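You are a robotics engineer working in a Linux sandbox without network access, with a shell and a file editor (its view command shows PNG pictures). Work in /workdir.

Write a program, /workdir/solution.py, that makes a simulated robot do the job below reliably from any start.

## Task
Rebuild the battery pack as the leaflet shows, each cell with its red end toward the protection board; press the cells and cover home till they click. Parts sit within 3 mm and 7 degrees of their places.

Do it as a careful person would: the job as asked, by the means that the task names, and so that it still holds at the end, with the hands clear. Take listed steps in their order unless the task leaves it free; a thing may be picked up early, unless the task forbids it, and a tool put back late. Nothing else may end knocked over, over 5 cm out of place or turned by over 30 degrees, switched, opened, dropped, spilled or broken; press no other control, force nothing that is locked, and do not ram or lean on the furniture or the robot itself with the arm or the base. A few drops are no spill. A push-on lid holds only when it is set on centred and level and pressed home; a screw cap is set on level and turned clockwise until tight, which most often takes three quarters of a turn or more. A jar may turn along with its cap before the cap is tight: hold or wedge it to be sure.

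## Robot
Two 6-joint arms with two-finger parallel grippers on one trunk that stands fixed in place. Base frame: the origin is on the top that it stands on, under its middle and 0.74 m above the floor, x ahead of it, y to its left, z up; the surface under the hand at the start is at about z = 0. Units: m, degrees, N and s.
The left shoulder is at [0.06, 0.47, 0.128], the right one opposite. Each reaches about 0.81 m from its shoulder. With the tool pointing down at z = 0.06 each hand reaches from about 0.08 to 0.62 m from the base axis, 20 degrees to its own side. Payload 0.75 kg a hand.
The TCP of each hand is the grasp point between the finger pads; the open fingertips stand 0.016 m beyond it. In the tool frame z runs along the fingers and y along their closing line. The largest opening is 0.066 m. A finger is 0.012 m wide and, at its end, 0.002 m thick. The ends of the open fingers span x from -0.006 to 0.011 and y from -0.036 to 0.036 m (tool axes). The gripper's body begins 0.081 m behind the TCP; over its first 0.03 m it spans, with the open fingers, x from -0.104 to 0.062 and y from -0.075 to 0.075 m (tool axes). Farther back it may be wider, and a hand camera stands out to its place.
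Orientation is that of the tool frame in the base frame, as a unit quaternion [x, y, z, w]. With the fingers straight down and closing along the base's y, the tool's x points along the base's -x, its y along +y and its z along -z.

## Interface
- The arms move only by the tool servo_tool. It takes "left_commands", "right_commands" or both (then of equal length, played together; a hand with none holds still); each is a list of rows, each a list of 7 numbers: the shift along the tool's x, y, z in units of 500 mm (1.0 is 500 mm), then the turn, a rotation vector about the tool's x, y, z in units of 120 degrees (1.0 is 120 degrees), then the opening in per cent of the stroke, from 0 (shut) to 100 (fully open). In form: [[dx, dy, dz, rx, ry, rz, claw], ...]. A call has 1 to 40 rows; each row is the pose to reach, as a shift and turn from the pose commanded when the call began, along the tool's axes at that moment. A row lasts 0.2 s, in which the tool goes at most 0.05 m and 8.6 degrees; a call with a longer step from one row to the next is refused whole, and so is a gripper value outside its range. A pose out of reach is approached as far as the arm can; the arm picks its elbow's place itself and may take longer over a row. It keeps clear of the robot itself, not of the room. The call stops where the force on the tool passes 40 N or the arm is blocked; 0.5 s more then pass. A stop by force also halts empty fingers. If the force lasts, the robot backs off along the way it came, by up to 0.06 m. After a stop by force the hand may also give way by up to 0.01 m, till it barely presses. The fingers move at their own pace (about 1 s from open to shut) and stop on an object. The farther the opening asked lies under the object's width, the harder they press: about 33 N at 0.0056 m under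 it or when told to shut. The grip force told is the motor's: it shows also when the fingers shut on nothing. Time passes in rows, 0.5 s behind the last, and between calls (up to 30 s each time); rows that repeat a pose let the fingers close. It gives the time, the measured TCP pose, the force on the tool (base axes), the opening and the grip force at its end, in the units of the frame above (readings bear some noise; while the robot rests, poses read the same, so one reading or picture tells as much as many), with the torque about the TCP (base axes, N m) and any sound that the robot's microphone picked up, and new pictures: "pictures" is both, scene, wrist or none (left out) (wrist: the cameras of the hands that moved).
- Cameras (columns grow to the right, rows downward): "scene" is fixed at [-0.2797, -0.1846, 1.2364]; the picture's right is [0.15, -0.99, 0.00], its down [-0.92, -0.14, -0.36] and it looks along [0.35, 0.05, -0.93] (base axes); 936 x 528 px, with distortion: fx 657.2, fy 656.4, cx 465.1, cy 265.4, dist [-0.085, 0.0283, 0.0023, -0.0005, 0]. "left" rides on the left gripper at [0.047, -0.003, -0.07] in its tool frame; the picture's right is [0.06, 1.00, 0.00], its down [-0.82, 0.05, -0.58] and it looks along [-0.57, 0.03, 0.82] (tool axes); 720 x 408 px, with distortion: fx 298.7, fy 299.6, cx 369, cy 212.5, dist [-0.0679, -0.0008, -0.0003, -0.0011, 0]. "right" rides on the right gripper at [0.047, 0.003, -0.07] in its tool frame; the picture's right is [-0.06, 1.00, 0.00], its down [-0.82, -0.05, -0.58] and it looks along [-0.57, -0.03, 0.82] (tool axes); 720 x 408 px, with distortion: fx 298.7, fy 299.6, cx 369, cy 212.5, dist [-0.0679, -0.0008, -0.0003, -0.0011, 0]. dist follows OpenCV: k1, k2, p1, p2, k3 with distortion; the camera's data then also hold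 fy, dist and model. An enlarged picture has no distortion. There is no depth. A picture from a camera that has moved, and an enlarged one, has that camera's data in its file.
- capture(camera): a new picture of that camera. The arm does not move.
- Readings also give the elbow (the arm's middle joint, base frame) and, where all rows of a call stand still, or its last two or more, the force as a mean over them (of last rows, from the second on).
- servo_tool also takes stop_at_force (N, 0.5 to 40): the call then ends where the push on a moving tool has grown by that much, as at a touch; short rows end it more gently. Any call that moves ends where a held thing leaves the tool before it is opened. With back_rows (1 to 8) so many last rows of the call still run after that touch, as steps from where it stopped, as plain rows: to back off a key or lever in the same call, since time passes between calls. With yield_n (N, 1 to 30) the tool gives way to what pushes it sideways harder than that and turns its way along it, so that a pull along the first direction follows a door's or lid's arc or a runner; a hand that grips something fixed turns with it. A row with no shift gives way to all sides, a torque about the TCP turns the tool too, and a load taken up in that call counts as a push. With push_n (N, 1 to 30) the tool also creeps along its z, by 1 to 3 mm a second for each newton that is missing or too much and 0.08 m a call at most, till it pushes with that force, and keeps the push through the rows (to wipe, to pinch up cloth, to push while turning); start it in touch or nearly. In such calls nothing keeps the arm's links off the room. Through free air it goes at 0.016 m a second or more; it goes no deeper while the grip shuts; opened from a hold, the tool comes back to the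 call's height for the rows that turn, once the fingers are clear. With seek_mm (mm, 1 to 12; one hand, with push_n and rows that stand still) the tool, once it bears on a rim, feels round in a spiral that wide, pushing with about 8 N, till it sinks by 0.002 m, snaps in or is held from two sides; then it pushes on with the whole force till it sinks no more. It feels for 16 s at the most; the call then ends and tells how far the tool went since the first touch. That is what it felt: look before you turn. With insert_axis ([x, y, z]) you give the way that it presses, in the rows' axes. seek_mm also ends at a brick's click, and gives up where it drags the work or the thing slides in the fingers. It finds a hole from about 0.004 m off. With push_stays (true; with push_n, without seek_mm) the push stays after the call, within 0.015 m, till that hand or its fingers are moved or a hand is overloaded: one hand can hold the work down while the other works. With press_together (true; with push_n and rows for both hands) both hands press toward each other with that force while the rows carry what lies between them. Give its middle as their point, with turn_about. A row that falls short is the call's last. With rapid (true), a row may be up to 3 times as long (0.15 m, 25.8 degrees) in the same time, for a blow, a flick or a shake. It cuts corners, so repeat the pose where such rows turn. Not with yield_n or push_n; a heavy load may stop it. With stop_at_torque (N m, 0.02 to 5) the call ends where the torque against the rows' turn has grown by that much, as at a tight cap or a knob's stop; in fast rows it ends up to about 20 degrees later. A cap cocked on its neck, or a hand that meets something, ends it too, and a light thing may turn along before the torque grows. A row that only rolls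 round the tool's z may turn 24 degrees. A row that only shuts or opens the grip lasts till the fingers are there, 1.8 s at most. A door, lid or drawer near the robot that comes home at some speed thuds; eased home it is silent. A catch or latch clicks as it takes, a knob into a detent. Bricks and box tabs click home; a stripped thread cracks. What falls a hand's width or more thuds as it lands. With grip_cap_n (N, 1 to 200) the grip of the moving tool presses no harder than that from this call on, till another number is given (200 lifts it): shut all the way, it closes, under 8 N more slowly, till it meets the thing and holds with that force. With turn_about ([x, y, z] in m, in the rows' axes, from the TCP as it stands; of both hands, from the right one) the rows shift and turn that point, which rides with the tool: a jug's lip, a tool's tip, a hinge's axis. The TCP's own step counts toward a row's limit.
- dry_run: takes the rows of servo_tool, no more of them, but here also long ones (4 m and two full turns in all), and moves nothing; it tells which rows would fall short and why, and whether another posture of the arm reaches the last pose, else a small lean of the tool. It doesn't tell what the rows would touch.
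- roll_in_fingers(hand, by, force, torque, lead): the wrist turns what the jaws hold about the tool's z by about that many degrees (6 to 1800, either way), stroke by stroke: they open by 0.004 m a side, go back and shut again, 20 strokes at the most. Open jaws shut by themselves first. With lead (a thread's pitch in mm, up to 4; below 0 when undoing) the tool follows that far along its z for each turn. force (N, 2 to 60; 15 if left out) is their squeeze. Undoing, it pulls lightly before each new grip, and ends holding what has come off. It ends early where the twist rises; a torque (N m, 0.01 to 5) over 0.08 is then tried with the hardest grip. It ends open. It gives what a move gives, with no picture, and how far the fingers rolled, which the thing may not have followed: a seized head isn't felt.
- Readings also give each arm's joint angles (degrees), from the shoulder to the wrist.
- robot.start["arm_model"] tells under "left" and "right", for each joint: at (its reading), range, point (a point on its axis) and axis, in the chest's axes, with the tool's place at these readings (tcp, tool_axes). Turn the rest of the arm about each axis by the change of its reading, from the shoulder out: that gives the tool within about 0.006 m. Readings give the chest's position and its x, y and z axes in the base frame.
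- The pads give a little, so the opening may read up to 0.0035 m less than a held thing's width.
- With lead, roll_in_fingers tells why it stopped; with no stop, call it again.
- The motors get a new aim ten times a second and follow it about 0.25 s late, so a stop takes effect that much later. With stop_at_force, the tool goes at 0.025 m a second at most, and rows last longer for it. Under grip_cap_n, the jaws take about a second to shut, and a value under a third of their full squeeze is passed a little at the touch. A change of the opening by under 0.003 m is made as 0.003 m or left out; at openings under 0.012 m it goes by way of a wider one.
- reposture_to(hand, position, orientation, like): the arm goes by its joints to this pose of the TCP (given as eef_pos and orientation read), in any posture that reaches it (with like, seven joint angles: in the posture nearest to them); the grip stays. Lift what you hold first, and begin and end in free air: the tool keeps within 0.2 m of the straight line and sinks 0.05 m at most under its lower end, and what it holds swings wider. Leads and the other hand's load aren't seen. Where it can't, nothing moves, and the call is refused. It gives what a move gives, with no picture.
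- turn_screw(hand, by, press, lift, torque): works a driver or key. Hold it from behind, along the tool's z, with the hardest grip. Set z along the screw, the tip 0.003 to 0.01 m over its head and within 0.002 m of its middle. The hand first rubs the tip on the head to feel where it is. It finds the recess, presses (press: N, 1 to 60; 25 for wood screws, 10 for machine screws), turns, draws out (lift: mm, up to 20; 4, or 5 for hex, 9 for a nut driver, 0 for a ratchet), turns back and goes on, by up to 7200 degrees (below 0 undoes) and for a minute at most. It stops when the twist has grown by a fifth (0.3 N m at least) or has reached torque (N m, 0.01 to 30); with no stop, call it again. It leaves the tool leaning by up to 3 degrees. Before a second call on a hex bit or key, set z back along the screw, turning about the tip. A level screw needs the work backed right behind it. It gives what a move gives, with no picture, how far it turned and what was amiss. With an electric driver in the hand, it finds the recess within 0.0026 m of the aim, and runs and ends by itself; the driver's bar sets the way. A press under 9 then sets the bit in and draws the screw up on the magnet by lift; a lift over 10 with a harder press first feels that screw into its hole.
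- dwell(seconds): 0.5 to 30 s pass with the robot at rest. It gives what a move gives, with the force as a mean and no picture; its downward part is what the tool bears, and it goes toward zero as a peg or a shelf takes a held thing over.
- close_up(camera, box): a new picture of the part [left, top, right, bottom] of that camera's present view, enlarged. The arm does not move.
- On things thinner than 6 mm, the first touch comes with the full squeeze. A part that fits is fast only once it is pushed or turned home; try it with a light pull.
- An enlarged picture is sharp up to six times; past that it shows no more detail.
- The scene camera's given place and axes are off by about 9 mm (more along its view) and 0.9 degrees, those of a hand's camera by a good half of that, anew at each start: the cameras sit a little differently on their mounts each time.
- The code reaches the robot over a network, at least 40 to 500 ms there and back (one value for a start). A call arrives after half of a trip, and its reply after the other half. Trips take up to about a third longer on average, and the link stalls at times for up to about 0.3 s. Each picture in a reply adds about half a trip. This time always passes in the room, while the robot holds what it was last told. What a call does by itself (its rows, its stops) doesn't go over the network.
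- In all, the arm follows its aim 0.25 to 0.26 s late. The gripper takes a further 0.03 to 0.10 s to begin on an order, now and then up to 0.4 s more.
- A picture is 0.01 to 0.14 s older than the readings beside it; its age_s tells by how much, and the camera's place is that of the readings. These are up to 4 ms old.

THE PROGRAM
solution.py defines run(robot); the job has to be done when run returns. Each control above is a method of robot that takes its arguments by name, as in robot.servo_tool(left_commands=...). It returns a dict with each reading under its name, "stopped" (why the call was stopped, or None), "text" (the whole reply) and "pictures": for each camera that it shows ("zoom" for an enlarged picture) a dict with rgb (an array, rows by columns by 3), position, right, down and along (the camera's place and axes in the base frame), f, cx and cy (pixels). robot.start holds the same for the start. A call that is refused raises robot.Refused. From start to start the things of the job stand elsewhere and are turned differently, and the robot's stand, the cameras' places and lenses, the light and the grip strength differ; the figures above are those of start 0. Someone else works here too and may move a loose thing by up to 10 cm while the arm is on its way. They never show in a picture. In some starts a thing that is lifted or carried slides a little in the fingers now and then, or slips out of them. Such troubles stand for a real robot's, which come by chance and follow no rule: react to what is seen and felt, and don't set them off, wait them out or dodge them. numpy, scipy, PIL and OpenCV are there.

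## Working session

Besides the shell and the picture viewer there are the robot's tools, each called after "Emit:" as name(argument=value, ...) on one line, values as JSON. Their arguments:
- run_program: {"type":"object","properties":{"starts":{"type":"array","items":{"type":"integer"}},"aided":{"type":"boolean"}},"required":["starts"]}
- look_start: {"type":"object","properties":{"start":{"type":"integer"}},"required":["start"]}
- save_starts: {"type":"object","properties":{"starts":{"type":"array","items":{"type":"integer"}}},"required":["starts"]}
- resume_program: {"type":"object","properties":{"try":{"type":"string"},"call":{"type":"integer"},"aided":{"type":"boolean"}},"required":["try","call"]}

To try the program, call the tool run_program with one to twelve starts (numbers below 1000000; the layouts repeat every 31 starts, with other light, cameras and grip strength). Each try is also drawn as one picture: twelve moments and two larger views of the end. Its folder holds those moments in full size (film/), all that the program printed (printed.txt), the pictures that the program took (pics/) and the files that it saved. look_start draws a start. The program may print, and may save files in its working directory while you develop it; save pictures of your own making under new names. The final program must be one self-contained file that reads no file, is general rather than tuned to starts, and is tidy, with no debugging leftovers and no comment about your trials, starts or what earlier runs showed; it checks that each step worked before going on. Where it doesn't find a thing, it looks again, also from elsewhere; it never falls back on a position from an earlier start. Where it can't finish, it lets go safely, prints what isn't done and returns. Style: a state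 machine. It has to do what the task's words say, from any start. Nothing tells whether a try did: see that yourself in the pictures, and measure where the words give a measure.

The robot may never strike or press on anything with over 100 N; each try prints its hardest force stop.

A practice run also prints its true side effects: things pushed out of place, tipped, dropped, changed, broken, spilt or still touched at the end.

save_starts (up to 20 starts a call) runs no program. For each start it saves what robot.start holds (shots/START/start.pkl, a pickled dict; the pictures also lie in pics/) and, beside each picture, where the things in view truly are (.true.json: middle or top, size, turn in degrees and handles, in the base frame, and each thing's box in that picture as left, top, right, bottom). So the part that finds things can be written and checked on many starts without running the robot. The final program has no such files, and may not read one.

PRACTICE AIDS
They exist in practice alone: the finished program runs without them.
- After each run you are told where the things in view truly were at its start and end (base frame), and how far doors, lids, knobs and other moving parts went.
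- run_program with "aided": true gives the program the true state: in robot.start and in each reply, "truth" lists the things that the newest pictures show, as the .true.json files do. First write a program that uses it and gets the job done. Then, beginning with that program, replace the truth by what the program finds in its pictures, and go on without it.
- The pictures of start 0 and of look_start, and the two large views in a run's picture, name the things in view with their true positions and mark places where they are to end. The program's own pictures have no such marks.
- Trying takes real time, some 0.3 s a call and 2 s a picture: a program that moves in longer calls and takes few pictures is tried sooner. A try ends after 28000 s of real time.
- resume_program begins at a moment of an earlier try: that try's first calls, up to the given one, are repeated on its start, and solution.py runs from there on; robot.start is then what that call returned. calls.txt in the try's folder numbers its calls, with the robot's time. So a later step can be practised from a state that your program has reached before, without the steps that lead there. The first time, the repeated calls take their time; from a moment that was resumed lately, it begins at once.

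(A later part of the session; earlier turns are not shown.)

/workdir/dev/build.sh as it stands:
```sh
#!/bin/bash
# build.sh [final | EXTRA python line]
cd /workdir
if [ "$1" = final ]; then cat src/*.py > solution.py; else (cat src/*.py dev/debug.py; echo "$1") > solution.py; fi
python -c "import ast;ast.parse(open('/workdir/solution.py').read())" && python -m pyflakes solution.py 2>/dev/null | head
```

```bash
cd /workdir; cat src/70_job.py; cat dev/debug.py
```

```text
# ---------------------------------------------------------------- the job, as a state machine

PARK = (270, 480, 250)  # in the base frame, to the arm's own side
SHELL_AREA = ((100, 450), (-220, 220))  # in the base frame
LEAFLET_AREA, TRAY_AREA = ((-150, 180), (110, 270)), ((-480, -330), (-10, 220))
# Views of the shell for calibrating: fingertips' x and height, yaw, pitch and lean, mirrored for the left arm.
CALIBRATION_VIEWS = ((70, 95, 0, 0, 0), (70, 60, 0, 0, -15), (20, 55, 0, -18, 0), (95, 60, 0, 12, 8),
                     (30, 60, 180, 0, 0), (60, 80, 180, 10, 12), (50, 70, 45, 0, 0))
PUSHES = (8, 14, 20, 27, 34)  # newtons, asked one after the other till the click
MOST_TRIES, MOST_STEPS = 8, 400


class Job:
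    """Each state is a method that returns the next state, or None at the end."""

    def __init__(self, robot):
        self.robot = robot
        self.arms = [Arm(robot, side) for side in ("right", "left")]
        self.bench = Bench(self.arms)
        self.calibration = self.scene = None
        self.uncalibrated = list(self.arms)
        self.ghosts = []  # parts that the scene camera showed, but that a hand's camera didn't find
        self.plan = self.way = None
        self.hold = None  # the tool's pose in the frame of the part that it holds
        self.shell = np.eye(4)  # the shell's pose as the working hand last saw it
        self.trouble = "it took too many steps"

    def run(self):
        state = self.begin
        for _ in range(MOST_STEPS):
            try:
                state = state()
            except self.robot.Refused as refusal:
                state = self.recover if self.scene is not None else self.give_up(f"a call was refused: {refusal}")
            if state is None:
                return
        self.finish()

    # ------------------------------------------------------------ moving about

    def parking(self, arm):
        return arm.base @ pose(np.multiply(PARK, (1, -arm.sign, 1)), DOWN)

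    def route(self, arm, T):
        load = np.zeros((0, 3))
        if self.hold is not None and arm is self.plan.arm:
            load = move(inv(self.hold), self.plan.part.kind.points)
        return self.bench.route(arm, arm.solve(T), load)

    def park(self, *arms):
        for arm in arms:
            if not arm.parked:
                arm.opening = STROKE if arm.width > STROKE - 2 else arm.opening
                path = self.route(arm, self.parking(arm))
                arm.parked = path is not None and arm.sweep(path)
        return all(arm.parked for arm in arms)

    def travel(self, arm, T, then=()):
        """Takes a hand to a pose, if the robot will let it go there and on through further poses."""
        if not self.park(*[other for other in self.arms if other is not arm]):
            return False
        path = self.route(arm, T)
        if path is None or not arm.reaches(np.vstack([path, *[arm.solve(further) for further in then]])):
            self.bench.barred.append((arm, T))
            return False
        arm.parked = False
        return arm.sweep(path)

    def holding(self):
        return self.hold is not None and -4.5 < self.plan.arm.width - self.plan.width < 4

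    def let_go(self):
        """Opens the fingers a little and takes them up and away."""
        arm, self.hold = self.plan.arm, None
        arm.grip(min(self.plan.width + SLACK, STROKE))
        arm.glide(raised(arm.tool(), 30))

    def look_at(self, point, distance, frame=None):
        """Brings a hand's camera over a point; gives the arm and its picture."""
        arm, T = self.bench.vantage(np.array(point, float), distance)
        if arm is not None:
            arm.opening = STROKE
        return (arm, arm.look(frame)) if arm is not None and self.travel(arm, T) else (None, None)

    # ------------------------------------------------------------ finding out where things are

    def begin(self):
        """Takes both hands out of the view and finds the shell, which all other places are measured from."""
        for arm in self.arms:
            arm.parked = arm.glide(raised(arm.tool(), 20), self.parking(arm), pace=25)
        told = View.of(self.robot.start["pictures"]["scene"]).told
        for margin in (150, 400):
            frame = area_corners(np.add(SHELL_AREA, (-margin, margin)))
            view = close_up(self.robot, "scene", move(inv(told), frame))
            shell = find_shell(view, view.told, np.add(SHELL_AREA, (150 - margin, margin - 150)))
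            if shell is not None:
                self.scene = inv(shell)
                found = view.told @ shell
                flat = pose((*found[:2, 3], 0), turn(EZ, heading(found[:3, 0])))
                self.calibration = Calibration(self.arms, inv(flat))
                return self.survey
        return self.give_up("the shell was not found")

    def note(self, view, camera, area, blinds=(), depth=1.0, ignore=()):
        """Adds the missing parts that a picture shows to those known."""
        for kind in SEARCH:
            missing = self.missing(kind)
            for part in find_parts(view, camera, kind, area, 12, blinds, depth) if missing else ():
                taken = [solid for other in self.bench.loose + self.bench.placed() + list(ignore)
                         if other.kind is kind or kind is PCBS for solid in other.bulk()]
                taken += [solid for solids in self.bench.fixtures.values() for solid in solids]
                column = part.T[:3, 3] + np.outer(np.arange(-10, 11, 5), EZ)
                if self.missing(kind) and all(solid.depth(column).min() > 0 for solid in taken):
                    self.bench.loose.append(part)

    def missing(self, kind):
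        return self.bench.wanted(kind) - sum(part.kind is kind for part in self.bench.loose)

    def survey(self):
        """Finds the leaflet, the tray and the loose parts with the scene camera."""
        self.park(*self.arms)
        if len(self.bench.fixtures) < 2:
            frame = np.vstack([block(*LEAFLET_AREA, (0, 300)).corners * (2, 1.3, 1), area_corners(TRAY_AREA) * 1.2])
            view = close_up(self.robot, "scene", move(inv(self.scene), frame))
            for name, face, solids, area in (("leaflet", LEAFLET_FACE, LEAFLET, LEAFLET_AREA),
                                             ("tray", TRAY[:1], TRAY, TRAY_AREA)):
                T = find_fixture(view, self.scene, face, area)
                if T is not None:
                    self.bench.fixtures[name] = [solid.at(T) for solid in solids]
        self.bench.loose = []
        self.note(close_up(self.robot, "scene", move(inv(self.scene), area_corners(TABLE))), self.scene, TABLE,
                  ignore=self.ghosts)
        return self.calibrate if self.uncalibrated else self.search

    def calibrate(self):
        """Lets one hand look at the shell from several sides, to learn where its fingers and camera truly are."""
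        arm, views, sights = self.uncalibrated[0], [], 0
        arm.opening = STROKE
        for x, z, yaw, pitch, lean in CALIBRATION_VIEWS:
            shifts = np.arange(-30, 121, 15)
            poses = np.array([hand((arm.sign * (x + shift), 0, z), yaw + 90 - 90 * arm.sign, pitch, arm.sign * lean + more)
                              for more in (0, -10 * arm.sign, 10 * arm.sign) for shift in shifts])
            costs = np.concatenate([(shifts / 30) ** 2 + extra for extra in (0, 3, 3)])
            _, T = self.bench.cheapest(poses, costs, STROKE, [arm])
            if sights == 5 or T is None or not self.travel(arm, T):
                continue
            views.append(arm.look())
            if arm not in self.calibration.tips or len(views) == 4:
                self.calibration.add_tip(arm, fit_fingertips(views, arm))
            fit = fit_shell(views[-1], arm, search=12 if sights else 54)
            if fit.good(0.6, 150):
                self.calibration.add(arm, fit)
                sights += 1
        if sights < 3 or arm not in self.calibration.tips:
            return self.give_up(f"the {arm.side} hand could not make out the shell")
        self.uncalibrated.pop(0)
        return self.calibrate if self.uncalibrated else self.search

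    def search(self):
        """Looks with the hands' cameras for parts that the scene camera didn't show, first round the mast."""
        mast = self.arms[0].base[:2, 3]
        stations = product(*[np.arange(low + 70, high, 140) for low, high in TABLE])
        for x, y in sorted(stations, key=lambda station: np.linalg.norm(station - mast - (0, 100))):
            if not any(self.missing(kind) for kind in SEARCH):
                break
            arm, view = self.look_at((x, y, 10), 260)
            if view is not None:
                self.note(view, arm.camera(), ((x - 180, x + 180), (y - 180, y + 180)), arm.blinds(), 4.0)
        return self.choose

    # ------------------------------------------------------------ bringing one part to its seat

    def choose(self):
        """Picks the next part, its seat, the arm and the grip."""
        if all(seat.filled for seat in self.bench.seats):
            return self.finish
        plans = self.bench.plans()
        if not plans:
            return self.retry(next(seat for seat in self.bench.seats if not seat.filled), self.survey)
        self.plan = plans[0]
        if not np.isfinite(self.plan.cost):
            return self.give_up(f"no hand can take the {self.plan.part.kind.name}")
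        return self.retry(self.plan.seat, self.inspect if self.plan.part.kind is COVERS else self.approach)

    def retry(self, seat, state):
        seat.tries += 1
        return state if seat.tries <= MOST_TRIES else self.give_up(f"the {seat.name} took too many tries")

    def inspect(self):
        """Makes sure that all sits right under the cover, and sights the shell from where the cover will hide it."""
        plan = self.plan
        arm, view = plan.arm, None
        arm.opening = STROKE
        if self.travel(arm, plan.seat.ways[0, 0] @ inv(plan.part.T) @ plan.grasp):
            view = arm.look()
            self.sight_shell(view, arm)
        shell = self.shell
        for seat in self.bench.seats[:-1]:
            if view is None or not sits(view, inv(self.shell) @ arm.camera(), seat, arm.blinds()):
                arm, view = self.look_at(seat.poses[0][:3, 3], 150)
                seat.filled = view is None or sits(view, self.sight_shell(view, arm), seat, arm.blinds())
        self.shell = shell
        return self.approach if all(seat.filled for seat in self.bench.seats[:-1]) else self.survey

    def sight_shell(self, view, arm, load=()):
        """Notes where a hand's picture shows the shell; gives the camera's pose in the shell's frame."""
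        fit = fit_shell(view, arm, self.bench.placed(), load=load)
        if not fit.good(0.6, 100):
            fit = fit_shell(view, arm, self.bench.placed(), 9, load)
        self.shell = arm.camera() @ fit.T if fit.good(0.5, 100) else np.eye(4)
        return inv(self.shell) @ arm.camera()

    def approach(self):
        """Hovers over the part and measures it with the hand's camera."""
        arm, part, seat = self.plan.arm, self.plan.part, self.plan.seat
        for _ in range(3):
            plan, hover = self.plan, self.plan.grasp @ pose((0, 0, -HOVER))
            arm.opening = min(plan.width + 28, STROKE)
            if not self.travel(arm, hover, (plan.grasp, raised(plan.grasp, LIFT))):
                self.bench.barred.append((arm, plan.grasp))
                return self.choose
            T = refine_part(arm.look(surround(part.T, part.kind.solids, 14)), arm.camera(), part, arm.blinds())
            if T is None:
                return self.look_around
            part.T = Part(part.kind, T).T
            self.plan = self.bench.replan(plan)
            distance, angle = gap(self.plan.grasp, plan.grasp)
            if not np.isfinite(self.plan.cost) or self.plan.arm is not arm:
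                break
            if distance < 18 and angle < 20:
                return self.grasp
        return self.choose

    def look_around(self):
        """The part isn't where it was: looks for it nearby, else over the whole table."""
        arm, lost = self.plan.arm, self.plan.part
        self.bench.loose.remove(lost)
        arm.opening = STROKE
        arm.glide(raised(arm.tool(), 40))
        area = lost.T[:2, 3:] + (-150, 150)
        self.note(arm.look(), arm.camera(), area, arm.blinds(), 6.0)
        if not self.missing(lost.kind):
            return self.choose
        self.ghosts.append(lost)
        return self.survey

    def grasp(self):
        """Closes the fingers on the part and lifts it."""
        plan, arm = self.plan, self.plan.arm
        near = plan.grasp @ pose((0, 0, -20))
        arm.opening = min(plan.width + SLACK, STROKE)
        arm.glide(near)
        arm.settle(near, 1.0, 1.5)
        arm.glide(plan.grasp, pace=5)
        if gap(arm.tool(), plan.grasp)[0] < 6:
            arm.settle(plan.grasp, 1.5, 1.0, 2, 2)
            arm.grip(0)
            held = inv(arm.tool()) @ plan.part.T
            held[1, 3] = 0
            self.take(held)
        if not self.holding():
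            self.let_go()
            return self.choose
        self.bench.loose.remove(plan.part)
        arm.glide(raised(arm.tool(), LIFT))
        return self.carry

    def take(self, held):
        self.hold = inv(unrolled(held, -EZ) if self.plan.part.kind.round else held)

    def best_way(self):
        plan = self.plan
        costs = self.bench.layings(plan.seat, self.hold[None], np.array([plan.width]))[plan.arm][:, 0]
        return plan.seat.ways[costs.argmin()] if np.isfinite(costs.min()) else None

    def carry(self):
        """Brings the part over its seat, and measures both the part in the fingers and the shell."""
        plan, arm, kind = self.plan, self.plan.arm, self.plan.part.kind
        for _ in range(3):
            self.way = self.best_way()
            if not self.holding() or self.way is None or not self.travel(arm, self.way[0] @ self.hold):
                break
            view = arm.look(surround(arm.tool() @ inv(self.hold), kind.solids, 22))
            held = refine_held(view, arm, kind, inv(self.hold))
            if held is None:
                break
            self.take(held)
            if kind is not COVERS:
                self.sight_shell(view, arm, [solid.at(inv(arm.mount) @ held) for solid in kind.solids])
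            self.way = self.best_way()
            if self.way is not None and gap(arm.tool(), self.way[0] @ self.hold)[1] < 20:
                return self.lay
        return self.recover

    def lay(self):
        """Lowers the part into its seat and lets go."""
        seat, arm = self.plan.seat, self.plan.arm
        goals = self.shell @ self.way @ self.hold
        arm.clicked = False
        for goal in goals[1:seat.free]:
            arm.glide(goal, pace=4)
            arm.settle(goal, 0.7, 1.3, 0.6 if seat.kind is COVERS else 1.2, 4)
        arm.glide(*goals[seat.free:], pace=3)
        if not self.holding():
            return self.recover
        if (inv(self.shell) @ arm.tool() @ inv(self.hold) - seat.poses[0])[2, 3] > seat.proud:
            arm.glide(raised(arm.tool(), 20))
            return self.retry(seat, self.carry)
        self.let_go()
        return self.check if seat.top is None else self.press

    def press(self):
        """Pushes on the part's middle with the fingertips, harder and harder till it clicks."""
        seat, worker = self.plan.seat, self.plan.arm
        opening = 9 if seat.kind.round else 20
        angles = np.array(list(product((0, 180), (0, -8, 8, -16, 16), (0, -4, 4, -8, 8, -12, 12))))
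        poses = np.array([hand((*seat.poses[0][:2, 3], seat.top + 14), *each) for each in angles])
        costs = (angles[:, 1] / 8) ** 2 + (angles[:, 2] / 4) ** 2 + (poses[:, :3, 0] @ worker.tool()[:3, 0] < 0)
        arm, T = self.bench.cheapest(poses, costs, opening, self.arms)
        if arm is None:
            return self.check
        arm.opening, arm.clicked = opening, worker.clicked
        T = self.shell @ T if arm is worker else T
        if not self.travel(arm, raised(T, 6)):
            return self.check
        arm.glide(T, pace=4)
        arm.settle(T)
        arm.glide(raised(T, -9.5), pace=3)
        touch = arm.aim
        for push in PUSHES:
            if not arm.send([touch + arm.bear(push)] * 3):
                break
            if arm.clicked:
                arm.send([touch + arm.bear(push + 4)] * 2)
                break
        sunk = move(inv(T) @ arm.tool(), TIP)[2] - TIP[2] > 12.5
        arm.send([touch] * 2)
        arm.glide(raised(arm.tool(), 25))
        seat.filled = arm.clicked and sunk
        return self.choose if seat.filled else self.check

    def check(self):
        """Looks whether the part sits in its seat; if not, it counts as loose again."""
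        seat = self.plan.seat
        part = Part(seat.kind, self.way[-1])
        self.bench.loose.append(Part(seat.kind, raised(part.T, 6)))
        arm, view = self.look_at(seat.poses[0][:3, 3], 150, surround(part.T, seat.kind.solids, 25))
        self.bench.loose.pop()
        if view is None:
            return self.survey
        camera = self.sight_shell(view, arm, [solid.at(inv(arm.camera()) @ part.T) for solid in seat.kind.solids])
        seat.filled = sits(view, camera, seat, arm.blinds()) and (seat.top is None or self.plan.arm.clicked)
        if seat.filled:
            return self.choose
        T = refine_part(view, camera, part, arm.blinds())
        if T is None:
            return self.survey
        self.bench.loose.append(Part(seat.kind, T))
        return self.choose

    # ------------------------------------------------------------ when something has gone amiss

    def put_down(self):
        """Sets a part that is still in the fingers down on a free spot."""
        arm = self.plan.arm
        for _ in range(3):
            spot = self.bench.resting_place(self.plan, self.hold) if self.holding() else None
            if spot is not None and self.travel(arm, raised(spot, 30) @ self.hold):
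                arm.glide(raised(spot, 5) @ self.hold)
                break
        if self.holding():
            arm.glide(raised(arm.tool(), -8), pace=3)
        self.let_go()

    def recover(self):
        if self.hold is not None:
            self.put_down()
        return self.survey

    def give_up(self, trouble):
        self.trouble = trouble
        return self.finish

    def finish(self):
        """Takes the hands away and tells what is left to do."""
        if self.hold is not None:
            self.put_down()
        if self.scene is not None:
            self.park(*self.arms)
        left = [seat.name for seat in self.bench.seats if not seat.filled]
        print(f"Stopped because {self.trouble}. Not done: {', '.join(left)}." if left else "The pack is assembled.")


def run(robot):
    Job(robot).run()


# ================= dev logging (not part of the final program)
import pickle as _pk, re as _re, time as _time, traceback as _tb, io as _io
np.set_printoptions(precision=1, suppress=True, linewidth=200)
_LOG, _OUT, _J, _N = [], [], [], [0]
def _p(*a): _OUT.append(' '.join(x if isinstance(x, str) else ('%.2f' % x if isinstance(x, (float, np.floating)) else str(x)) for x in a))
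def _xt(r): return [l for l in r['text'].split('\n') if not _re.match(r'(left|right)_(eef_pos|orientation|ft_force|moment|gripper_width|finger_force|joint angles|elbow|mean force):|time:|chest |(left|right) joints allow', l)]
def _f(T): return '(%.1f %.1f %.1f|y%.1f p%.1f r%.1f)' % (*T[:3, 3], heading(T[:3, 0]), np.degrees(np.arcsin(T[2, 0])), np.degrees(np.arcsin(T[2, 1])))
def _h(T): return '(%.1f %.1f %.1f|t%.0f)' % (*move(T, TIP), tilt(T))
class _Robot:
    def __init__(s, r): s.r, s.start, s.Refused, s.last = r, r.start, r.Refused, None
    def servo_tool(s, **k):
        _N[0] += 1
        try: r = s.r.servo_tool(**k)
        except s.Refused as e: _p('   REFUSED', str(e)[:200]); raise
        s.last = r; side = list(k)[0].split('_')[0]; F = np.array(r[side + '_ft_force'])
        if _xt(r) or r['stopped'] or np.linalg.norm(F) > 22: _p('   ! call', _N[0], side, r['stopped'], str(_xt(r))[:260], F)
        return r
    def dry_run(s, **k):
        _N[0] += 1; r = s.r.dry_run(**k)
        if 'short' in r['text']: _p('   dry', r['text'][:300])
        return r
    def close_up(s, **k):
        _N[0] += 1; r = s.r.close_up(**k); p = dict(r['pictures']['zoom']); p['rgb'] = cv2.imencode('.jpg', np.ascontiguousarray(p['rgb']), [1, 96, cv2.IMWRITE_JPEG_SAMPLING_FACTOR, cv2.IMWRITE_JPEG_SAMPLING_FACTOR_444])[1]
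        e = dict(name=_STATE[0], camera=k['camera'], pic=p, truth=r.get('truth'), scene=_J[0].scene, base=_J[0].arms[0].base)
        for a in _J[0].arms:
            if a.side == k['camera']: e.update(q=a.q, w=a.width, tool=a.tool(), mount=a.mount, hold=_J[0].hold)
        e['placed'] = [(x.kind.name, x.T) for x in _J[0].bench.placed()]; e['loose'] = [(x.kind.name, x.T) for x in _J[0].bench.loose]
        if _J[0].plan: e['part'] = (_J[0].plan.part.kind.name, _J[0].plan.part.T)
        _LOG.append(e); _p('   pic', len(_LOG) - 1, k['camera'], 'f%.0f' % p['f']); return r
_STATE = ['']
def _wrap_state(name):
    fn = getattr(Job, name)
    def w(s):
        _STATE[0] = name; t = _time.process_time(); _p('>', name, 'call', _N[0]); nxt = fn(s)
        if name == 'choose' and s.plan: _p('   plan', s.plan.seat.name, s.plan.arm.side, s.plan.cost, _f(s.plan.part.T), _h(s.plan.grasp), 'try', s.plan.seat.tries)
        if name in ('survey', 'search', 'look_around'): _p('   loose', *[x.kind.name[:2] + _f(x.T) for x in s.bench.loose])
        if name == 'approach' and s.plan: _p('   plan', s.plan.arm.side, s.plan.cost, _h(s.plan.grasp))
        if name == 'grasp': _p('   width', s.plan.arm.width, 'held', _f(inv(s.hold)) if s.hold is not None else None)
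        if name == 'calibrate': _p('   x', s.calibration.x, 'res', np.abs(s.calibration.misses(s.calibration.x)[30:]).max())
        _SEQ.append(name); _CPU[name] = _CPU.get(name, 0) + _time.process_time() - t
        return nxt
    setattr(Job, name, w)
_SEQ, _CPU = [], {}
for _n in 'begin survey calibrate search choose inspect approach look_around grasp carry lay press check recover finish shove'.split():
    if hasattr(Job, _n): _wrap_state(_n)
_fo = fit_outline; _FITS = []
def fit_outline(*a, **k):
    f = _fo(*a, **k); _FITS.append(f); return f
def _wrap_fn(name, show):
    fn = globals()[name]
    def w(*a, **k):
        _FITS.clear(); r = fn(*a, **k); _p('  ', name, show(r, *a), *['%.2f/%d' % (f.support, f.count) for f in _FITS[:6]]); return r
    globals()[name] = w
_o = lambda r, *a: None if r is None else _f(r)
_wrap_fn('refine_part', _o); _wrap_fn('refine_held', _o); _wrap_fn('find_fixture', _o); _wrap_fn('find_shell', _o)
_wrap_fn('fit_shell', lambda r, v, arm, *a: unstep(inv(r.hinge) @ arm.camera() @ r.T @ r.hinge) / DEGREES)
_wrap_fn('fit_fingertips', lambda r, *a: r); _wrap_fn('sits', lambda r, v, c, seat, b: '%s %s %s' % (r, seat.name, _f(c @ _FITS[-1].T)))
def _wrap_arm(name, show):
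    fn = getattr(Arm, name)
    def w(s, *a, **k):
        r = fn(s, *a, **k); _p('     ', name, r, *show(s, *a)); return r
    setattr(Arm, name, w)
_F = lambda s: np.array(_J[0].robot.last[s.side + '_ft_force'])
_wrap_arm('settle', lambda s, T, *a: (move(s.tool(), TIP) - move(T, TIP), gap(s.tool(), T)[1]))
_wrap_arm('glide', lambda s, *T: (_h(s.tool()), move(s.tool(), TIP) - move(T[-1], TIP), _F(s)))
_wrap_arm('grip', lambda s, o: (o, s.width, _h(s.tool())))
_wrap_arm('bear', lambda s, o: (o, _h(s.tool()), _F(s)))
def run(robot):
    t0 = _time.time(); j = Job(_Robot(robot)); _J.append(j)
    if 'STOP_AT' in globals(): setattr(Job, STOP_AT, lambda s: s.finish)
    try: j.run()
    except Exception: _p(_tb.format_exc()); print(_tb.format_exc()[-600:])
    finally:
        _p('cpu', str({k: round(v) for k, v in _CPU.items()}))
        open('log.txt', 'w').write('\n'.join(_OUT) + '\n'); _pk.dump(_LOG, open('log.pkl', 'wb'))
        print(''.join(x[:2] + ' ' for x in _SEQ if x not in ('grasp', 'carry', 'lay', 'approach')), len(_LOG), 'pics', _N[0], 'calls')
```

```bash
cd /workdir; dev/build.sh; cat dev/base.py dev/show.py dev/lay.py
```

```text
import glob,pickle,sys,time,json,os
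def load(upto='99'):
    src=''.join(open(f).read() for f in sorted(glob.glob('/workdir/src/*.py')) if os.path.basename(f)[:2]<=upto)
    g={}; exec(compile(src,'solution','exec'),g); return g
globals().update({k:v for k,v in load(os.environ.get('UPTO','99')).items() if k!='__builtins__'})
np.set_printoptions(precision=2,suppress=True,linewidth=170)
from PIL import Image
sys.path.insert(0,'/workdir/dev')
from mont import mont
def overlay(view,solids,T,blockers=(),up=1,img=None,reach=3):
    if img is None: img=cv2.resize(view.rgb.astype(np.uint8),None,fx=up,fy=up,interpolation=cv2.INTER_CUBIC)
    tags,points,inward,target,strength=match(view,solids,T,reach,blockers)
    px=view.pixels(move(T,points)); miss=((target-px)*inward).sum(1)
    for p,m,s in zip(px,miss,strength):
        q=np.round((p+0.5)*up-0.5).astype(int)
        cv2.rectangle(img,tuple(map(int,q)),tuple(map(int,q+(up>1))),(0,255,0) if (abs(m)<1.2 and s>.25) else (255,0,255),-1)
    return img
def undist(p):
    K=np.array([[p['f'],0,p['cx']],[0,p.get('fy',p['f']),p['cy']],[0,0,1]]); K2=K.copy(); K2[1,1]=p['f']
    q=dict(p); q['rgb']=cv2.undistort(np.ascontiguousarray(p['rgb']),K,np.array(p['dist']),None,K2); return View.of(q)
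from base import *
L=pickle.load(open(sys.argv[1]+'/log.pkl','rb'))
if isinstance(L,dict): L=L['pics']
if len(sys.argv)==2: print([(i,e['name']) for i,e in enumerate(L)]); sys.exit()
pick=[L[int(a)] if a.lstrip('-').isdigit() else [e for e in L if e['name']==a][0] for a in sys.argv[2:]]
mont([(255*(e['pic']['rgb']/255)**0.7).astype(np.uint8) for e in pick])
from base import *
def truth(n):
    th={}
    for c in ('left','right','scene'):
        p=f'/workdir/shots/{n}/pics/000_{c}.true.json'
        if os.path.exists(p):
            for t in json.load(open(p))['things']: th[(t['name'],tuple(t['centre']))]=t
    return list(th.values())
def layout(n):
    tr=truth(n); sh=[t for t in tr if 'tray' in t['name']][0]
    Bw=inv(pose((sh['centre'][0]*1e3-105,sh['centre'][1]*1e3-375,0),turn(EZ,-90)))
    out=dict(Bw=Bw,cells=[],raw=tr,shell=sh)
    for t in tr:
        if 'cloth' in t['name']: continue
        yaw=t['yaw']-(90 if 'protection' in t['name'] else 0); z=t['centre'][2]*1e3
        if 'protection' in t['name']: z-=10
        if 'cover' in t['name']: z-=9
        T=Bw@pose((t['centre'][0]*1e3,t['centre'][1]*1e3,z),turn(EZ,yaw))
        if 'cell' in t['name']: out['cells'].append(T)
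        else: out[t['name'].split()[-1] if 'kit' not in t['name'] else 'kit']=T
    return out
if __name__=='__main__':
    f=lambda T:'(%4.0f %4.0f %2.0f|%4.0f)'%(*T[:3,3],heading(T[:3,0]))
    for n in range(22,34):
        l=layout(n); b=inv(l['Bw'])
        print('%2d'%n,f(b),'leaf',f(l['leaflet']) if 'leaflet' in l else '-','tray',f(l['tray']) if 'tray' in l else '-','cov',f(l['cover']) if 'cover' in l else '-','pcb',f(l['board']) if 'board' in l else '-')
        print('     ',*[f(c) for c in l['cells']])
```

Emit:
run_program(starts=[2])

```text
start 2: the program ran to its end; ended at 1613 s after 825 calls; force stops 0; side effects: none; picture: runs/014_start2/film.png
truly, at the start (base frame, m): green protection board middle [0.296, -0.235, 0.01], turned 77.0 degrees; green cell middle [0.17, 0.124, 0.014], turned -123.0 degrees; green cell middle [0.181, -0.034, 0.014], turned 136.0 degrees; green cell middle [0.187, -0.092, 0.014], turned -4.0 degrees; green cell middle [0.201, -0.15, 0.015], turned 90.0 degrees; green cell middle [0.283, 0.18, 0.015], turned 90.0 degrees; green cell middle [0.358, 0.18, 0.015], turned -90.0 degrees; battery cover middle [0.383, -0.081, 0.014], turned -92.0 degrees; battery shell middle [0.283, 0.0, 0.019], turned -90.0 degrees; beige kit board middle [0.283, 0.0, 0.006], turned -90.0 degrees; battery leaflet middle [0.528, 0.0, 0.133], turned -90.0 degrees; grey tray middle [0.388, 0.375, 0.02], turned -90.0 degrees; yellow cloth middle [0.396, 0.396, 0.023], its own corners [[0.417, 0.285, 0.005], [0.427, 0.399, 0.005], [0.317, 0.472, 0.005], [0.451, 0.364, 0.005]], 21% lying open
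truly, at the end (base frame, m): green protection board middle [0.283, -0.104, 0.028], turned -90.0 degrees; green cell middle [0.298, -0.056, 0.026], turned -90.0 degrees; green cell middle [0.298, 0.013, 0.026], turned -91.0 degrees; green cell middle [0.298, 0.082, 0.026], turned -90.0 degrees; battery cover middle [0.283, 0.0, 0.03], turned -90.0 degrees; yellow cloth middle [0.396, 0.396, 0.023], its own corners [[0.417, 0.285, 0.005], [0.427, 0.399, 0.005], [0.317, 0.472, 0.005], [0.451, 0.364, 0.005]], 21% lying open; grey tray middle [0.388, 0.375, 0.02], turned -90.0 degrees
Stopped because the cell 1 of the far row took too many tries. Not done: cell 1 of the far row, cell 2 of the far row, cell 3 of the far row, cell 1 of the near row, cell 2 of the near row, cell 3 of the near row, cover.
be su ca ca se ch re su se ch ch ch pr ch ch re su se ch pr ch re su se ch pr ch ch pr ch pr ch pr ch in ch in pr ch ch in su se ch su se ch su se ch su se ch su se ch fi  152 pics 825 calls
```

```bash
cd /workdir; wc runs/014_start2/log.txt; cut -c1-220 runs/014_start2/log.txt | head -230
```

```text
  625  5556 32347 runs/014_start2/log.txt
> begin call 0
      glide True (264.9 -479.1 232.9|t1) [-2.1  0.9 -1.1] [3.4 1.2 1.4]
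      glide True (265.8 479.0 232.7|t1) [-1.2 -1.  -1.3] [ 3.5 -1.7  2.4]
   pic 0 scene f772
   find_shell (-26.6 -48.7 983.3|y0.1 p-0.2 r12.3) 0.79/886 0.40/887 0.36/888
> survey call 3
   pic 1 scene f833
   find_fixture (-1.1 149.7 -0.0|y-0.1 p0.0 r-0.0) 0.64/270 0.40/238 0.36/230 0.21/239 0.13/425
   find_fixture (-373.1 119.5 0.0|y-0.1 p0.0 r-0.0) 0.22/267 0.43/265 0.14/262 0.09/266 0.14/269
   pic 2 scene f871
   loose ce(150.4 -81.9 14.1|y179.9 p-0.1 r0.0) ce(-180.4 0.2 14.1|y-179.9 p-0.0 r0.0) ce(-180.0 75.1 14.1|y-0.2 p-0.0 r-0.0) ce(-123.9 -112.5 14.1|y-33.0 p-0.1 r-0.0) ce(34.1 -101.6 14.1|y-134.5 p-0.1 r0.0) ce(92.5 -95.
> calibrate call 5
   pic 3 right f228
   fit_fingertips [ -1.4 -11.7  95.4] 0.84/168
   fit_shell [-2.7 25.2 -0.7  0.7 -1.1  0.7] 0.93/561
   pic 4 right f228
   fit_shell [-0.6  0.   0.4 -0.5 -0.   0.1] 0.88/587
   pic 5 right f228
   fit_shell [-0.3 -0.6  0.5  0.6  0.2  0.1] 0.93/759
   pic 6 right f228
   fit_fingertips [ -4.1 -13.1 103.7] 0.55/600
   fit_shell [ 1.4 -1.9 -0.1  0.2 -0.4  0.1] 0.93/521
   pic 7 right f228
   fit_shell [ 8.9 -6.9  1.4 -1.4 -3.5 -0.1] 0.89/498
   x [-21.5  -4.1  -0.5   0.    0.   -1.5   0.2   0.8  -0.4   1.   -0.7  -0.9   4.7  -0.2  -6.   -0.   -0.3  -0.2   0.    0.    0.    0.    0.    0.    0.    0.    0.    0.    0.    0. ] res 11.03
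> calibrate call 22
   pic 8 left f228
   fit_fingertips [-3.5 -8.  95.3] 0.98/173
   fit_shell [14.5  3.5  0.8  0.6 -0.8 -0.3] 0.94/542
   pic 9 left f228
   fit_shell [-0.8 -1.  -1.1  0.5  0.1  0.2] 0.89/579
   pic 10 left f228
   fit_shell [ 1.1  1.   1.7  0.3 -0.4 -0.1] 0.92/783
   pic 11 left f228
   fit_fingertips [-3.5 -8.  95.2] 0.99/692
   fit_shell [ 0.1 -0.1 -0.2  1.3 -0.2  0.1] 0.91/500
   pic 12 left f228
   fit_shell [ 1.4  0.4  0.1  0.1 -0.3 -0. ] 0.93/525
   x [-26.8  -1.7  -0.4   0.1   0.   -1.3  -0.5   0.8  -0.4   0.9  -0.6  -1.3   4.5  -0.2  -5.6  -0.1  -0.3  -0.1  -1.5  -0.    0.2   1.1   1.5  -1.7   2.7  -4.6   0.1  -0.1  -0.2  -0.1] res 9.84
> search call 41
   loose ce(150.4 -81.9 14.1|y179.9 p-0.1 r0.0) ce(-180.4 0.2 14.1|y-179.9 p-0.0 r0.0) ce(-180.0 75.1 14.1|y-0.2 p-0.0 r-0.0) ce(-123.9 -112.5 14.1|y-33.0 p-0.1 r-0.0) ce(34.1 -101.6 14.1|y-134.5 p-0.1 r0.0) ce(92.5 -95.
> choose call 41
   plan protection board right 0.02 (234.0 13.0 -0.0|y76.5 p-0.1 r-0.1) (234.0 13.0 9.0|t0) try 1
> approach call 41
   pic 13 right f669
   refine_part (234.3 8.8 1.4|y76.9 p-0.0 r-1.2) 0.96/367
   plan right 0.37 (234.1 8.9 10.4|t1)
> grasp call 46
      glide True (233.5 8.1 30.7|t1) [-0.2 -0.8  0.3] [-0.4  1.1  2.2]
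      settle True [-0.2 -0.8  0.3] 0.23
      glide True (232.9 8.6 10.9|t1) [-1.2 -0.3  0.5] [0.2 1.5 3. ]
      settle True [-1.2 -0.3  0.5] 0.27
      grip True 0 7.90 (234.4 7.9 10.0|t2)
      glide True (235.0 7.4 55.3|t2) [ 0.6 -0.5  0.3] [ 0.  -1.  -4.3]
   width 7.70 held (2.1 0.0 24.6|y-180.0 p-0.3 r-0.4)
> carry call 50
   dry right hand would fall short: row 38, 39, 40 (row 38: joint 6 at its end (1 is at the shoulder); short by 0.002 m and 74.0 degrees; another posture of the arm reaches the last pose)
> recover call 51
      glide True (260.9 9.5 13.5|t0) [ 1.7 -0.5 -0.1] [ 1.9 -0.3  2. ]
      glide True (259.7 10.9 10.2|t0) [-1.2  1.3  4.6] [-5.5 -4.9 16.9]
      grip True 16.70 16.70 (259.8 10.4 10.3|t0)
      glide True (259.4 9.5 35.3|t0) [-0.5 -1.  -4.9] [ 0.3  0.1 -3.6]
> survey call 57
   pic 14 scene f871
   loose ce(150.4 -81.9 14.1|y179.9 p-0.1 r0.0) ce(-180.4 0.2 14.1|y-179.9 p-0.0 r0.0) ce(-180.0 75.0 14.1|y-0.1 p-0.0 r-0.0) ce(-123.9 -112.5 14.1|y-32.9 p-0.1 r-0.0) ce(34.1 -101.6 14.1|y-134.4 p-0.1 r0.0) ce(92.5 -95.
> search call 59
   loose ce(150.4 -81.9 14.1|y179.9 p-0.1 r0.0) ce(-180.4 0.2 14.1|y-179.9 p-0.0 r0.0) ce(-180.0 75.0 14.1|y-0.1 p-0.0 r-0.0) ce(-123.9 -112.5 14.1|y-32.9 p-0.1 r-0.0) ce(34.1 -101.6 14.1|y-134.4 p-0.1 r0.0) ce(92.5 -95.
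> choose call 59
   plan protection board right 0.02 (259.7 14.0 -0.0|y-179.7 p0.1 r-0.0) (259.7 14.0 9.0|t0) try 2
> approach call 59
   pic 15 right f657
   refine_part (264.0 8.4 2.1|y179.9 p0.1 r0.8) 0.88/371
   plan right 0.46 (264.0 8.5 11.1|t1)
> grasp call 62
      glide True (261.8 9.5 33.1|t1) [-2.3  0.7  2.1] [-0.7  1.8  1.5]
      settle True [ 0.1 -0.9 -0.1] 0.43
      glide True (265.2 9.4 12.4|t1) [1.1 0.9 1.3] [0.3 0.3 2.8]
      settle True [ 0.6 -0.6  0.2] 0.39
      grip True 0 7.70 (264.7 7.8 11.1|t1)
      glide True (264.9 7.4 55.6|t1) [ 0.2 -0.4 -0.5] [ 1.5 -0.3 -4.1]
   width 7.70 held (2.3 -0.0 25.1|y-179.8 p-0.4 r-0.1)
> carry call 68
   pic 16 right f421
   refine_held (2.6 2.3 25.3|y-180.0 p-1.1 r1.7) 0.88/171
   fit_shell [-0.7  1.1  1.  -0.1 -0.3  0.1] 0.39/588
   fit_shell [-0.7 -3.7  1.  -0.3 -0.4  0.1] 0.89/470
> lay call 71
      glide True (104.2 -3.9 41.1|t2) [-1.7 -0.1  1.3] [ 3.7  6.7 -1.2]
      settle True [ 0.2  0.1 -0.1] 0.22
      glide True (107.2 -3.0 35.3|t2) [ 1.3  0.8 -1.4] [ 0.5 -1.3  1.9]
      settle False [ 0.1 -1.1  0.3] 0.33
      glide True (105.9 -4.2 28.4|t2) [-0.1 -0.4  2.7] [-2.1 -1.5  6.2]
      grip True 16.70 16.70 (106.3 -4.5 28.5|t2)
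      glide True (105.3 -4.1 56.1|t2) [-1.   0.4 -2.4] [ 0.8 -0.4 -3.1]
> check call 81
   pic 17 right f690
   fit_shell [ 1.6  0.1  1.9 -0.4 -0.   0.1] 0.91/787
   sits True protection board (104.2 -0.3 17.7|y-90.1 p0.0 r1.4) 0.84/549
> choose call 84
   plan cell 3 of the far row left 0.44 (-180.0 75.0 14.1|y-0.1 p-0.0 r-0.0) (-180.0 75.0 7.1|t0) try 1
> approach call 84
   pic 18 left f474
   refine_part (-181.3 74.0 16.2|y-0.0 p-1.2 r0.0) 0.84/247
   plan left 0.62 (-181.4 74.0 9.2|t1)
> grasp call 88
      glide True (-179.0 74.3 29.7|t1) [2.1 0.3 0.5] [ 0.3 -0.8  1.8]
      settle True [-0.2  0.2 -1.1] 0.36
      glide True (-182.8 74.5 9.1|t1) [-1.3  0.5 -0.1] [1.5 0.3 1.9]
      settle True [-1.3  0.5 -0.1] 0.43
      grip True 0 16.90 (-182.3 73.7 8.2|t1)
      glide True (-184.1 72.9 51.5|t2) [-1.8 -0.8 -1.6] [ 0.3  0.1 -4.5]
   width 16.90 held (2.2 0.0 7.9|y179.9 p-0.3 r-0.0)
> carry call 93
   pic 19 left f310
   refine_held (0.8 -0.0 9.0|y-180.0 p0.1 r-0.0) 0.93/119
   fit_shell [ 0.9 -0.2  0.1  0.1  0.2 -0.1] 0.80/381
> lay call 96
      glide True (-85.2 15.0 42.4|t8) [0.4 0.3 0.1] [-3.9  6.4 -0.4]
      settle True [0.4 0.3 0.1] 0.33
      glide True (-82.8 15.4 37.6|t8) [2.8 0.6 2.7] [-0.2 -0.4  1.6]
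      settle True [ 0.2 -0.   0.4] 0.23
      glide True (-83.8 15.1 21.8|t0) [-1.1  0.4  0.8] [-0.8  1.6  5.6]
      grip True 25.00 24.90 (-82.7 15.6 20.0|t0)
      glide True (-86.3 13.9 47.9|t1) [-3.6 -1.7 -2.1] [-0.3  0.  -3.4]
> press call 102
      glide True (-78.6 16.2 49.1|t1) [2.3 1.5 2. ] [1.6 0.  0.7]
      settle True [ 0.4  0.4 -0.7] 0.45
      glide True (-80.7 12.8 37.4|t0) [ 0.3 -1.8 -0.2] [-0.1 -1.7  2. ]
      bear [-0.   0.6  0.4  0.1  0.1 -0. ] 8 (-80.7 12.8 37.4|t0) [-0.1 -1.7  2. ]
      bear [-0.   1.1  0.7  0.1  0.1  0. ] 14 (-80.8 12.8 36.0|t0) [ 1.3 -0.8  5.7]
   ! call 109 left None ['heard: snap'] [-0.5 -1.3  8.1]
      bear [-0.   1.4  0.8  0.2  0.1 -0. ] 18 (-81.1 12.6 33.9|t1) [-0.5 -1.3  8.1]
      glide True (-84.5 12.5 59.7|t1) [-1.3 -0.5  0.3] [ 0.2 -0.3 -3.8]
> choose call 112
   plan cell 1 of the far row left 0.44 (-180.4 0.2 14.1|y-179.9 p-0.0 r0.0) (-180.4 0.2 7.1|t0) try 1
> approach call 112
   dry left hand would fall short: row 39, 40 (row 39: joint 6 at its end (1 is at the shoulder); short by 0.002 m and 40.0 degrees; another posture of the arm reaches the last pose)
   plan left 0.44 (-180.4 0.2 7.1|t0)
> choose call 113
   plan cell 1 of the far row left 0.44 (-180.4 0.2 14.1|y-179.9 p-0.0 r0.0) (-180.4 0.2 7.1|t0) try 2
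> approach call 113
   pic 20 left f490
   refine_part (-179.7 -1.0 15.6|y-180.0 p0.6 r0.0) 0.94/248
   plan left 0.57 (-179.8 -1.0 8.6|t1)
> grasp call 116
      glide True (-179.1 -0.4 27.1|t1) [ 0.5  0.6 -1.6] [-0.4 -0.6  2.3]
      settle True [-0.4  0.2 -0.1] 0.46
      glide True (-179.5 -1.2 8.8|t1) [ 0.3 -0.3  0.2] [-0.1 -1.1  2. ]
      settle True [ 0.3 -0.3  0.2] 0.62
      grip True 0 16.90 (-179.5 -1.2 8.5|t1)
      glide True (-182.1 -1.8 50.7|t1) [-2.6 -0.6 -2.8] [-1.2 -0.3 -4.3]
   width 16.90 held (3.3 0.0 8.9|y-0.3 p0.1 r0.0)
> carry call 122
   dry left hand would fall short: row 40 (row 40: joint 6 at its end (1 is at the shoulder); short by 0.002 m and 27.0 degrees; another posture of the arm reaches the last pose)
> recover call 123
      glide True (-190.3 9.4 10.3|t0) [-0.3 -0.4 -1.7] [ 0.1 -0.1  1.5]
      glide True (-190.1 9.5 8.0|t0) [0.1 0.1 5.7] [-4.4  3.8 14. ]
      grip True 25.00 25.10 (-189.7 9.3 8.2|t0)
      glide True (-192.6 7.7 32.5|t0) [-2.9 -1.6 -5.7] [-1.7  0.3 -3.7]
> survey call 129
   pic 21 scene f871
   loose ce(150.3 -81.9 14.1|y180.0 p-0.1 r0.0) ce(-123.9 -112.5 14.1|y-33.0 p-0.1 r-0.0) ce(34.0 -101.7 14.1|y-134.4 p-0.1 r0.0) ce(-192.1 10.8 14.1|y89.7 p-0.0 r0.0) ce(92.4 -95.8 14.1|y86.3 p-0.0 r0.0) co(81.2 99.6 4.
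> search call 132
   loose ce(150.3 -81.9 14.1|y180.0 p-0.1 r0.0) ce(-123.9 -112.5 14.1|y-33.0 p-0.1 r-0.0) ce(34.0 -101.7 14.1|y-134.4 p-0.1 r0.0) ce(-192.1 10.8 14.1|y89.7 p-0.0 r0.0) ce(92.4 -95.8 14.1|y86.3 p-0.0 r0.0) co(81.2 99.6 4.
> choose call 132
   plan cell 2 of the far row left 0.44 (-192.1 10.8 14.1|y89.7 p-0.0 r0.0) (-192.1 10.8 7.1|t0) try 1
> approach call 132
   pic 22 left f492
   refine_part (-192.3 10.6 13.4|y89.3 p1.0 r-0.0) 0.88/244
   plan left 0.53 (-192.3 10.8 6.4|t1)
> grasp call 135
      glide True (-189.7 10.9 27.9|t1) [2.6 0.5 1.5] [-0.7 -2.2  2.7]
      settle True [-0.2  0.1  1.2] 0.65
      glide True (-192.2 12.1 8.4|t1) [0.1 1.4 2. ] [ 1.  -0.2  6.8]
      settle False [0.3 1.3 1.9] 0.40
      grip True 0 16.90 (-193.3 11.8 8.1|t1)
      glide True (-191.7 6.7 45.0|t1) [ 1.7 -5.  -8.1] [-0.5  1.7 -4.2]
   width 16.90 held (4.0 -0.0 10.7|y179.6 p0.4 r-0.0)
> carry call 143
   pic 23 left f323
   refine_held (5.0 -0.0 8.9|y179.5 p3.0 r-0.0) 0.98/129
   fit_shell [0.3 0.2 0.2 0.5 0.1 0.1] 0.92/362
> lay call 146
      glide True (-12.5 14.6 40.4|t5) [ 0.2 -0.5 -1.6] [  3.8 -10.4  -1.3]
      settle False [-0.  -0.3  1.2] 0.27
      glide True (-13.1 14.4 36.3|t5) [-0.3 -0.7  1.8] [-1.8  3.4 -0.5]
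      settle False [0.8 0.5 0.2] 0.49
      glide True (-10.2 15.5 22.5|t3) [-0.4  0.3  1.2] [-0.6 -1.8  6.4]
      grip True 25.00 24.90 (-9.5 15.9 21.8|t3)
      glide True (-12.1 15.1 49.1|t3) [-2.5 -0.9 -2.7] [-0.2 -0.4 -4. ]
> press call 158
      glide True (-11.6 16.9 50.1|t1) [1.  1.9 2.8] [ 0.8 -0.5  1.8]
      settle True [-0.1  0.6  0.3] 0.35
      glide True (-12.5 13.2 38.2|t1) [ 0.1 -1.8  0.4] [ 1.6 -1.2  2.3]
      bear [-0.   0.7  0.4  0.2  0.1 -0. ] 8 (-12.5 13.2 38.2|t1) [ 1.6 -1.2  2.3]
      bear [-0.   1.2  0.7  0.3  0.1 -0. ] 14 (-12.3 12.8 36.6|t1) [ 2.4 -2.9  6.7]
   ! call 165 left None ['heard: snap'] [ 2.5 -3.7 10.3]
      bear [-0.   1.5  0.9  0.4  0.1 -0. ] 18 (-12.4 12.1 34.8|t0) [ 2.5 -3.7 10.3]
      glide True (-13.4 12.0 56.3|t1) [ 0.  -0.1 -3.8] [ 0.5  0.3 -3.4]
> choose call 168
   plan cell 1 of the far row right 0.44 (150.3 -81.9 14.1|y180.0 p-0.1 r0.0) (150.3 -81.9 7.1|t0) try 3
> approach call 168
   pic 24 right f490
   refine_part (152.2 -87.6 18.5|y-179.9 p-1.0 r0.0) 0.83/252
   plan right 0.92 (152.3 -87.6 11.5|t1)
> grasp call 173
      glide True (151.1 -88.4 31.6|t1) [-0.9 -0.8  0.1] [0.5 0.4 2.4]
      settle True [ 0.3 -0.1 -1. ] 0.09
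      glide True (151.0 -86.3 13.6|t1) [-1.3  1.3  2.1] [0.6 0.1 2.8]
      settle True [ 0.8  0.7 -0.3] 0.32
      grip True 0 16.90 (153.0 -85.3 10.5|t1)
      glide True (153.4 -89.0 56.9|t1) [ 0.4 -3.7  1.4] [ 0.3  0.  -4.4]
   width 16.90 held (2.3 0.0 8.0|y179.8 p-0.1 r-0.0)
> carry call 181
   dry right hand would fall short: row 40 (row 40: joint 6 at its end (1 is at the shoulder); short by 0.002 m and 33.0 degrees; another posture of the arm reaches the last pose)
> recover call 182
   dry right hand would fall short: row 40 (row 40: joint 6 at its end (1 is at the shoulder); short by 0.001 m and 25.0 degrees; another posture of the arm reaches the last pose)
   dry right hand would fall short: row 40 (row 40: joint 6 at its end (1 is at the shoulder); short by 0.001 m and 25.0 degrees; another posture of the arm reaches the last pose)
   dry right hand would fall short: row 40 (row 40: joint 6 at its end (1 is at the shoulder); short by 0.001 m and 25.0 degrees; another posture of the arm reaches the last pose)
      glide True (153.2 -89.4 49.9|t1) [-0.2 -0.4  1.1] [-0.3  1.1  1.3]
      grip True 25.00 24.90 (153.3 -89.8 49.2|t1)
      glide True (153.0 -89.9 79.6|t1) [-0.2 -0.1  0.5] [ 1.5  0.2 -3.2]
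> survey call 188
   pic 25 scene f871
   loose ce(150.3 -50.1 14.1|y-171.1 p-0.0 r0.0) ce(-123.9 -112.5 14.1|y-33.0 p-0.1 r-0.0) ce(34.1 -101.7 14.1|y-134.4 p-0.1 r0.0) ce(92.5 -95.9 14.1|y86.3 p-0.0 r0.0) co(81.2 99.8 4.6|y-3.2 p-0.3 r0.0)
> search call 190
   loose ce(150.3 -50.1 14.1|y-171.1 p-0.0 r0.0) ce(-123.9 -112.5 14.1|y-33.0 p-0.1 r-0.0) ce(34.1 -101.7 14.1|y-134.4 p-0.1 r0.0) ce(92.5 -95.9 14.1|y86.3 p-0.0 r0.0) co(81.2 99.8 4.6|y-3.2 p-0.3 r0.0)
> choose call 190
   plan cell 1 of the far row right 0.44 (92.5 -95.9 14.1|y86.3 p-0.0 r0.0) (92.5 -95.9 7.1|t0) try 4
> approach call 190
```

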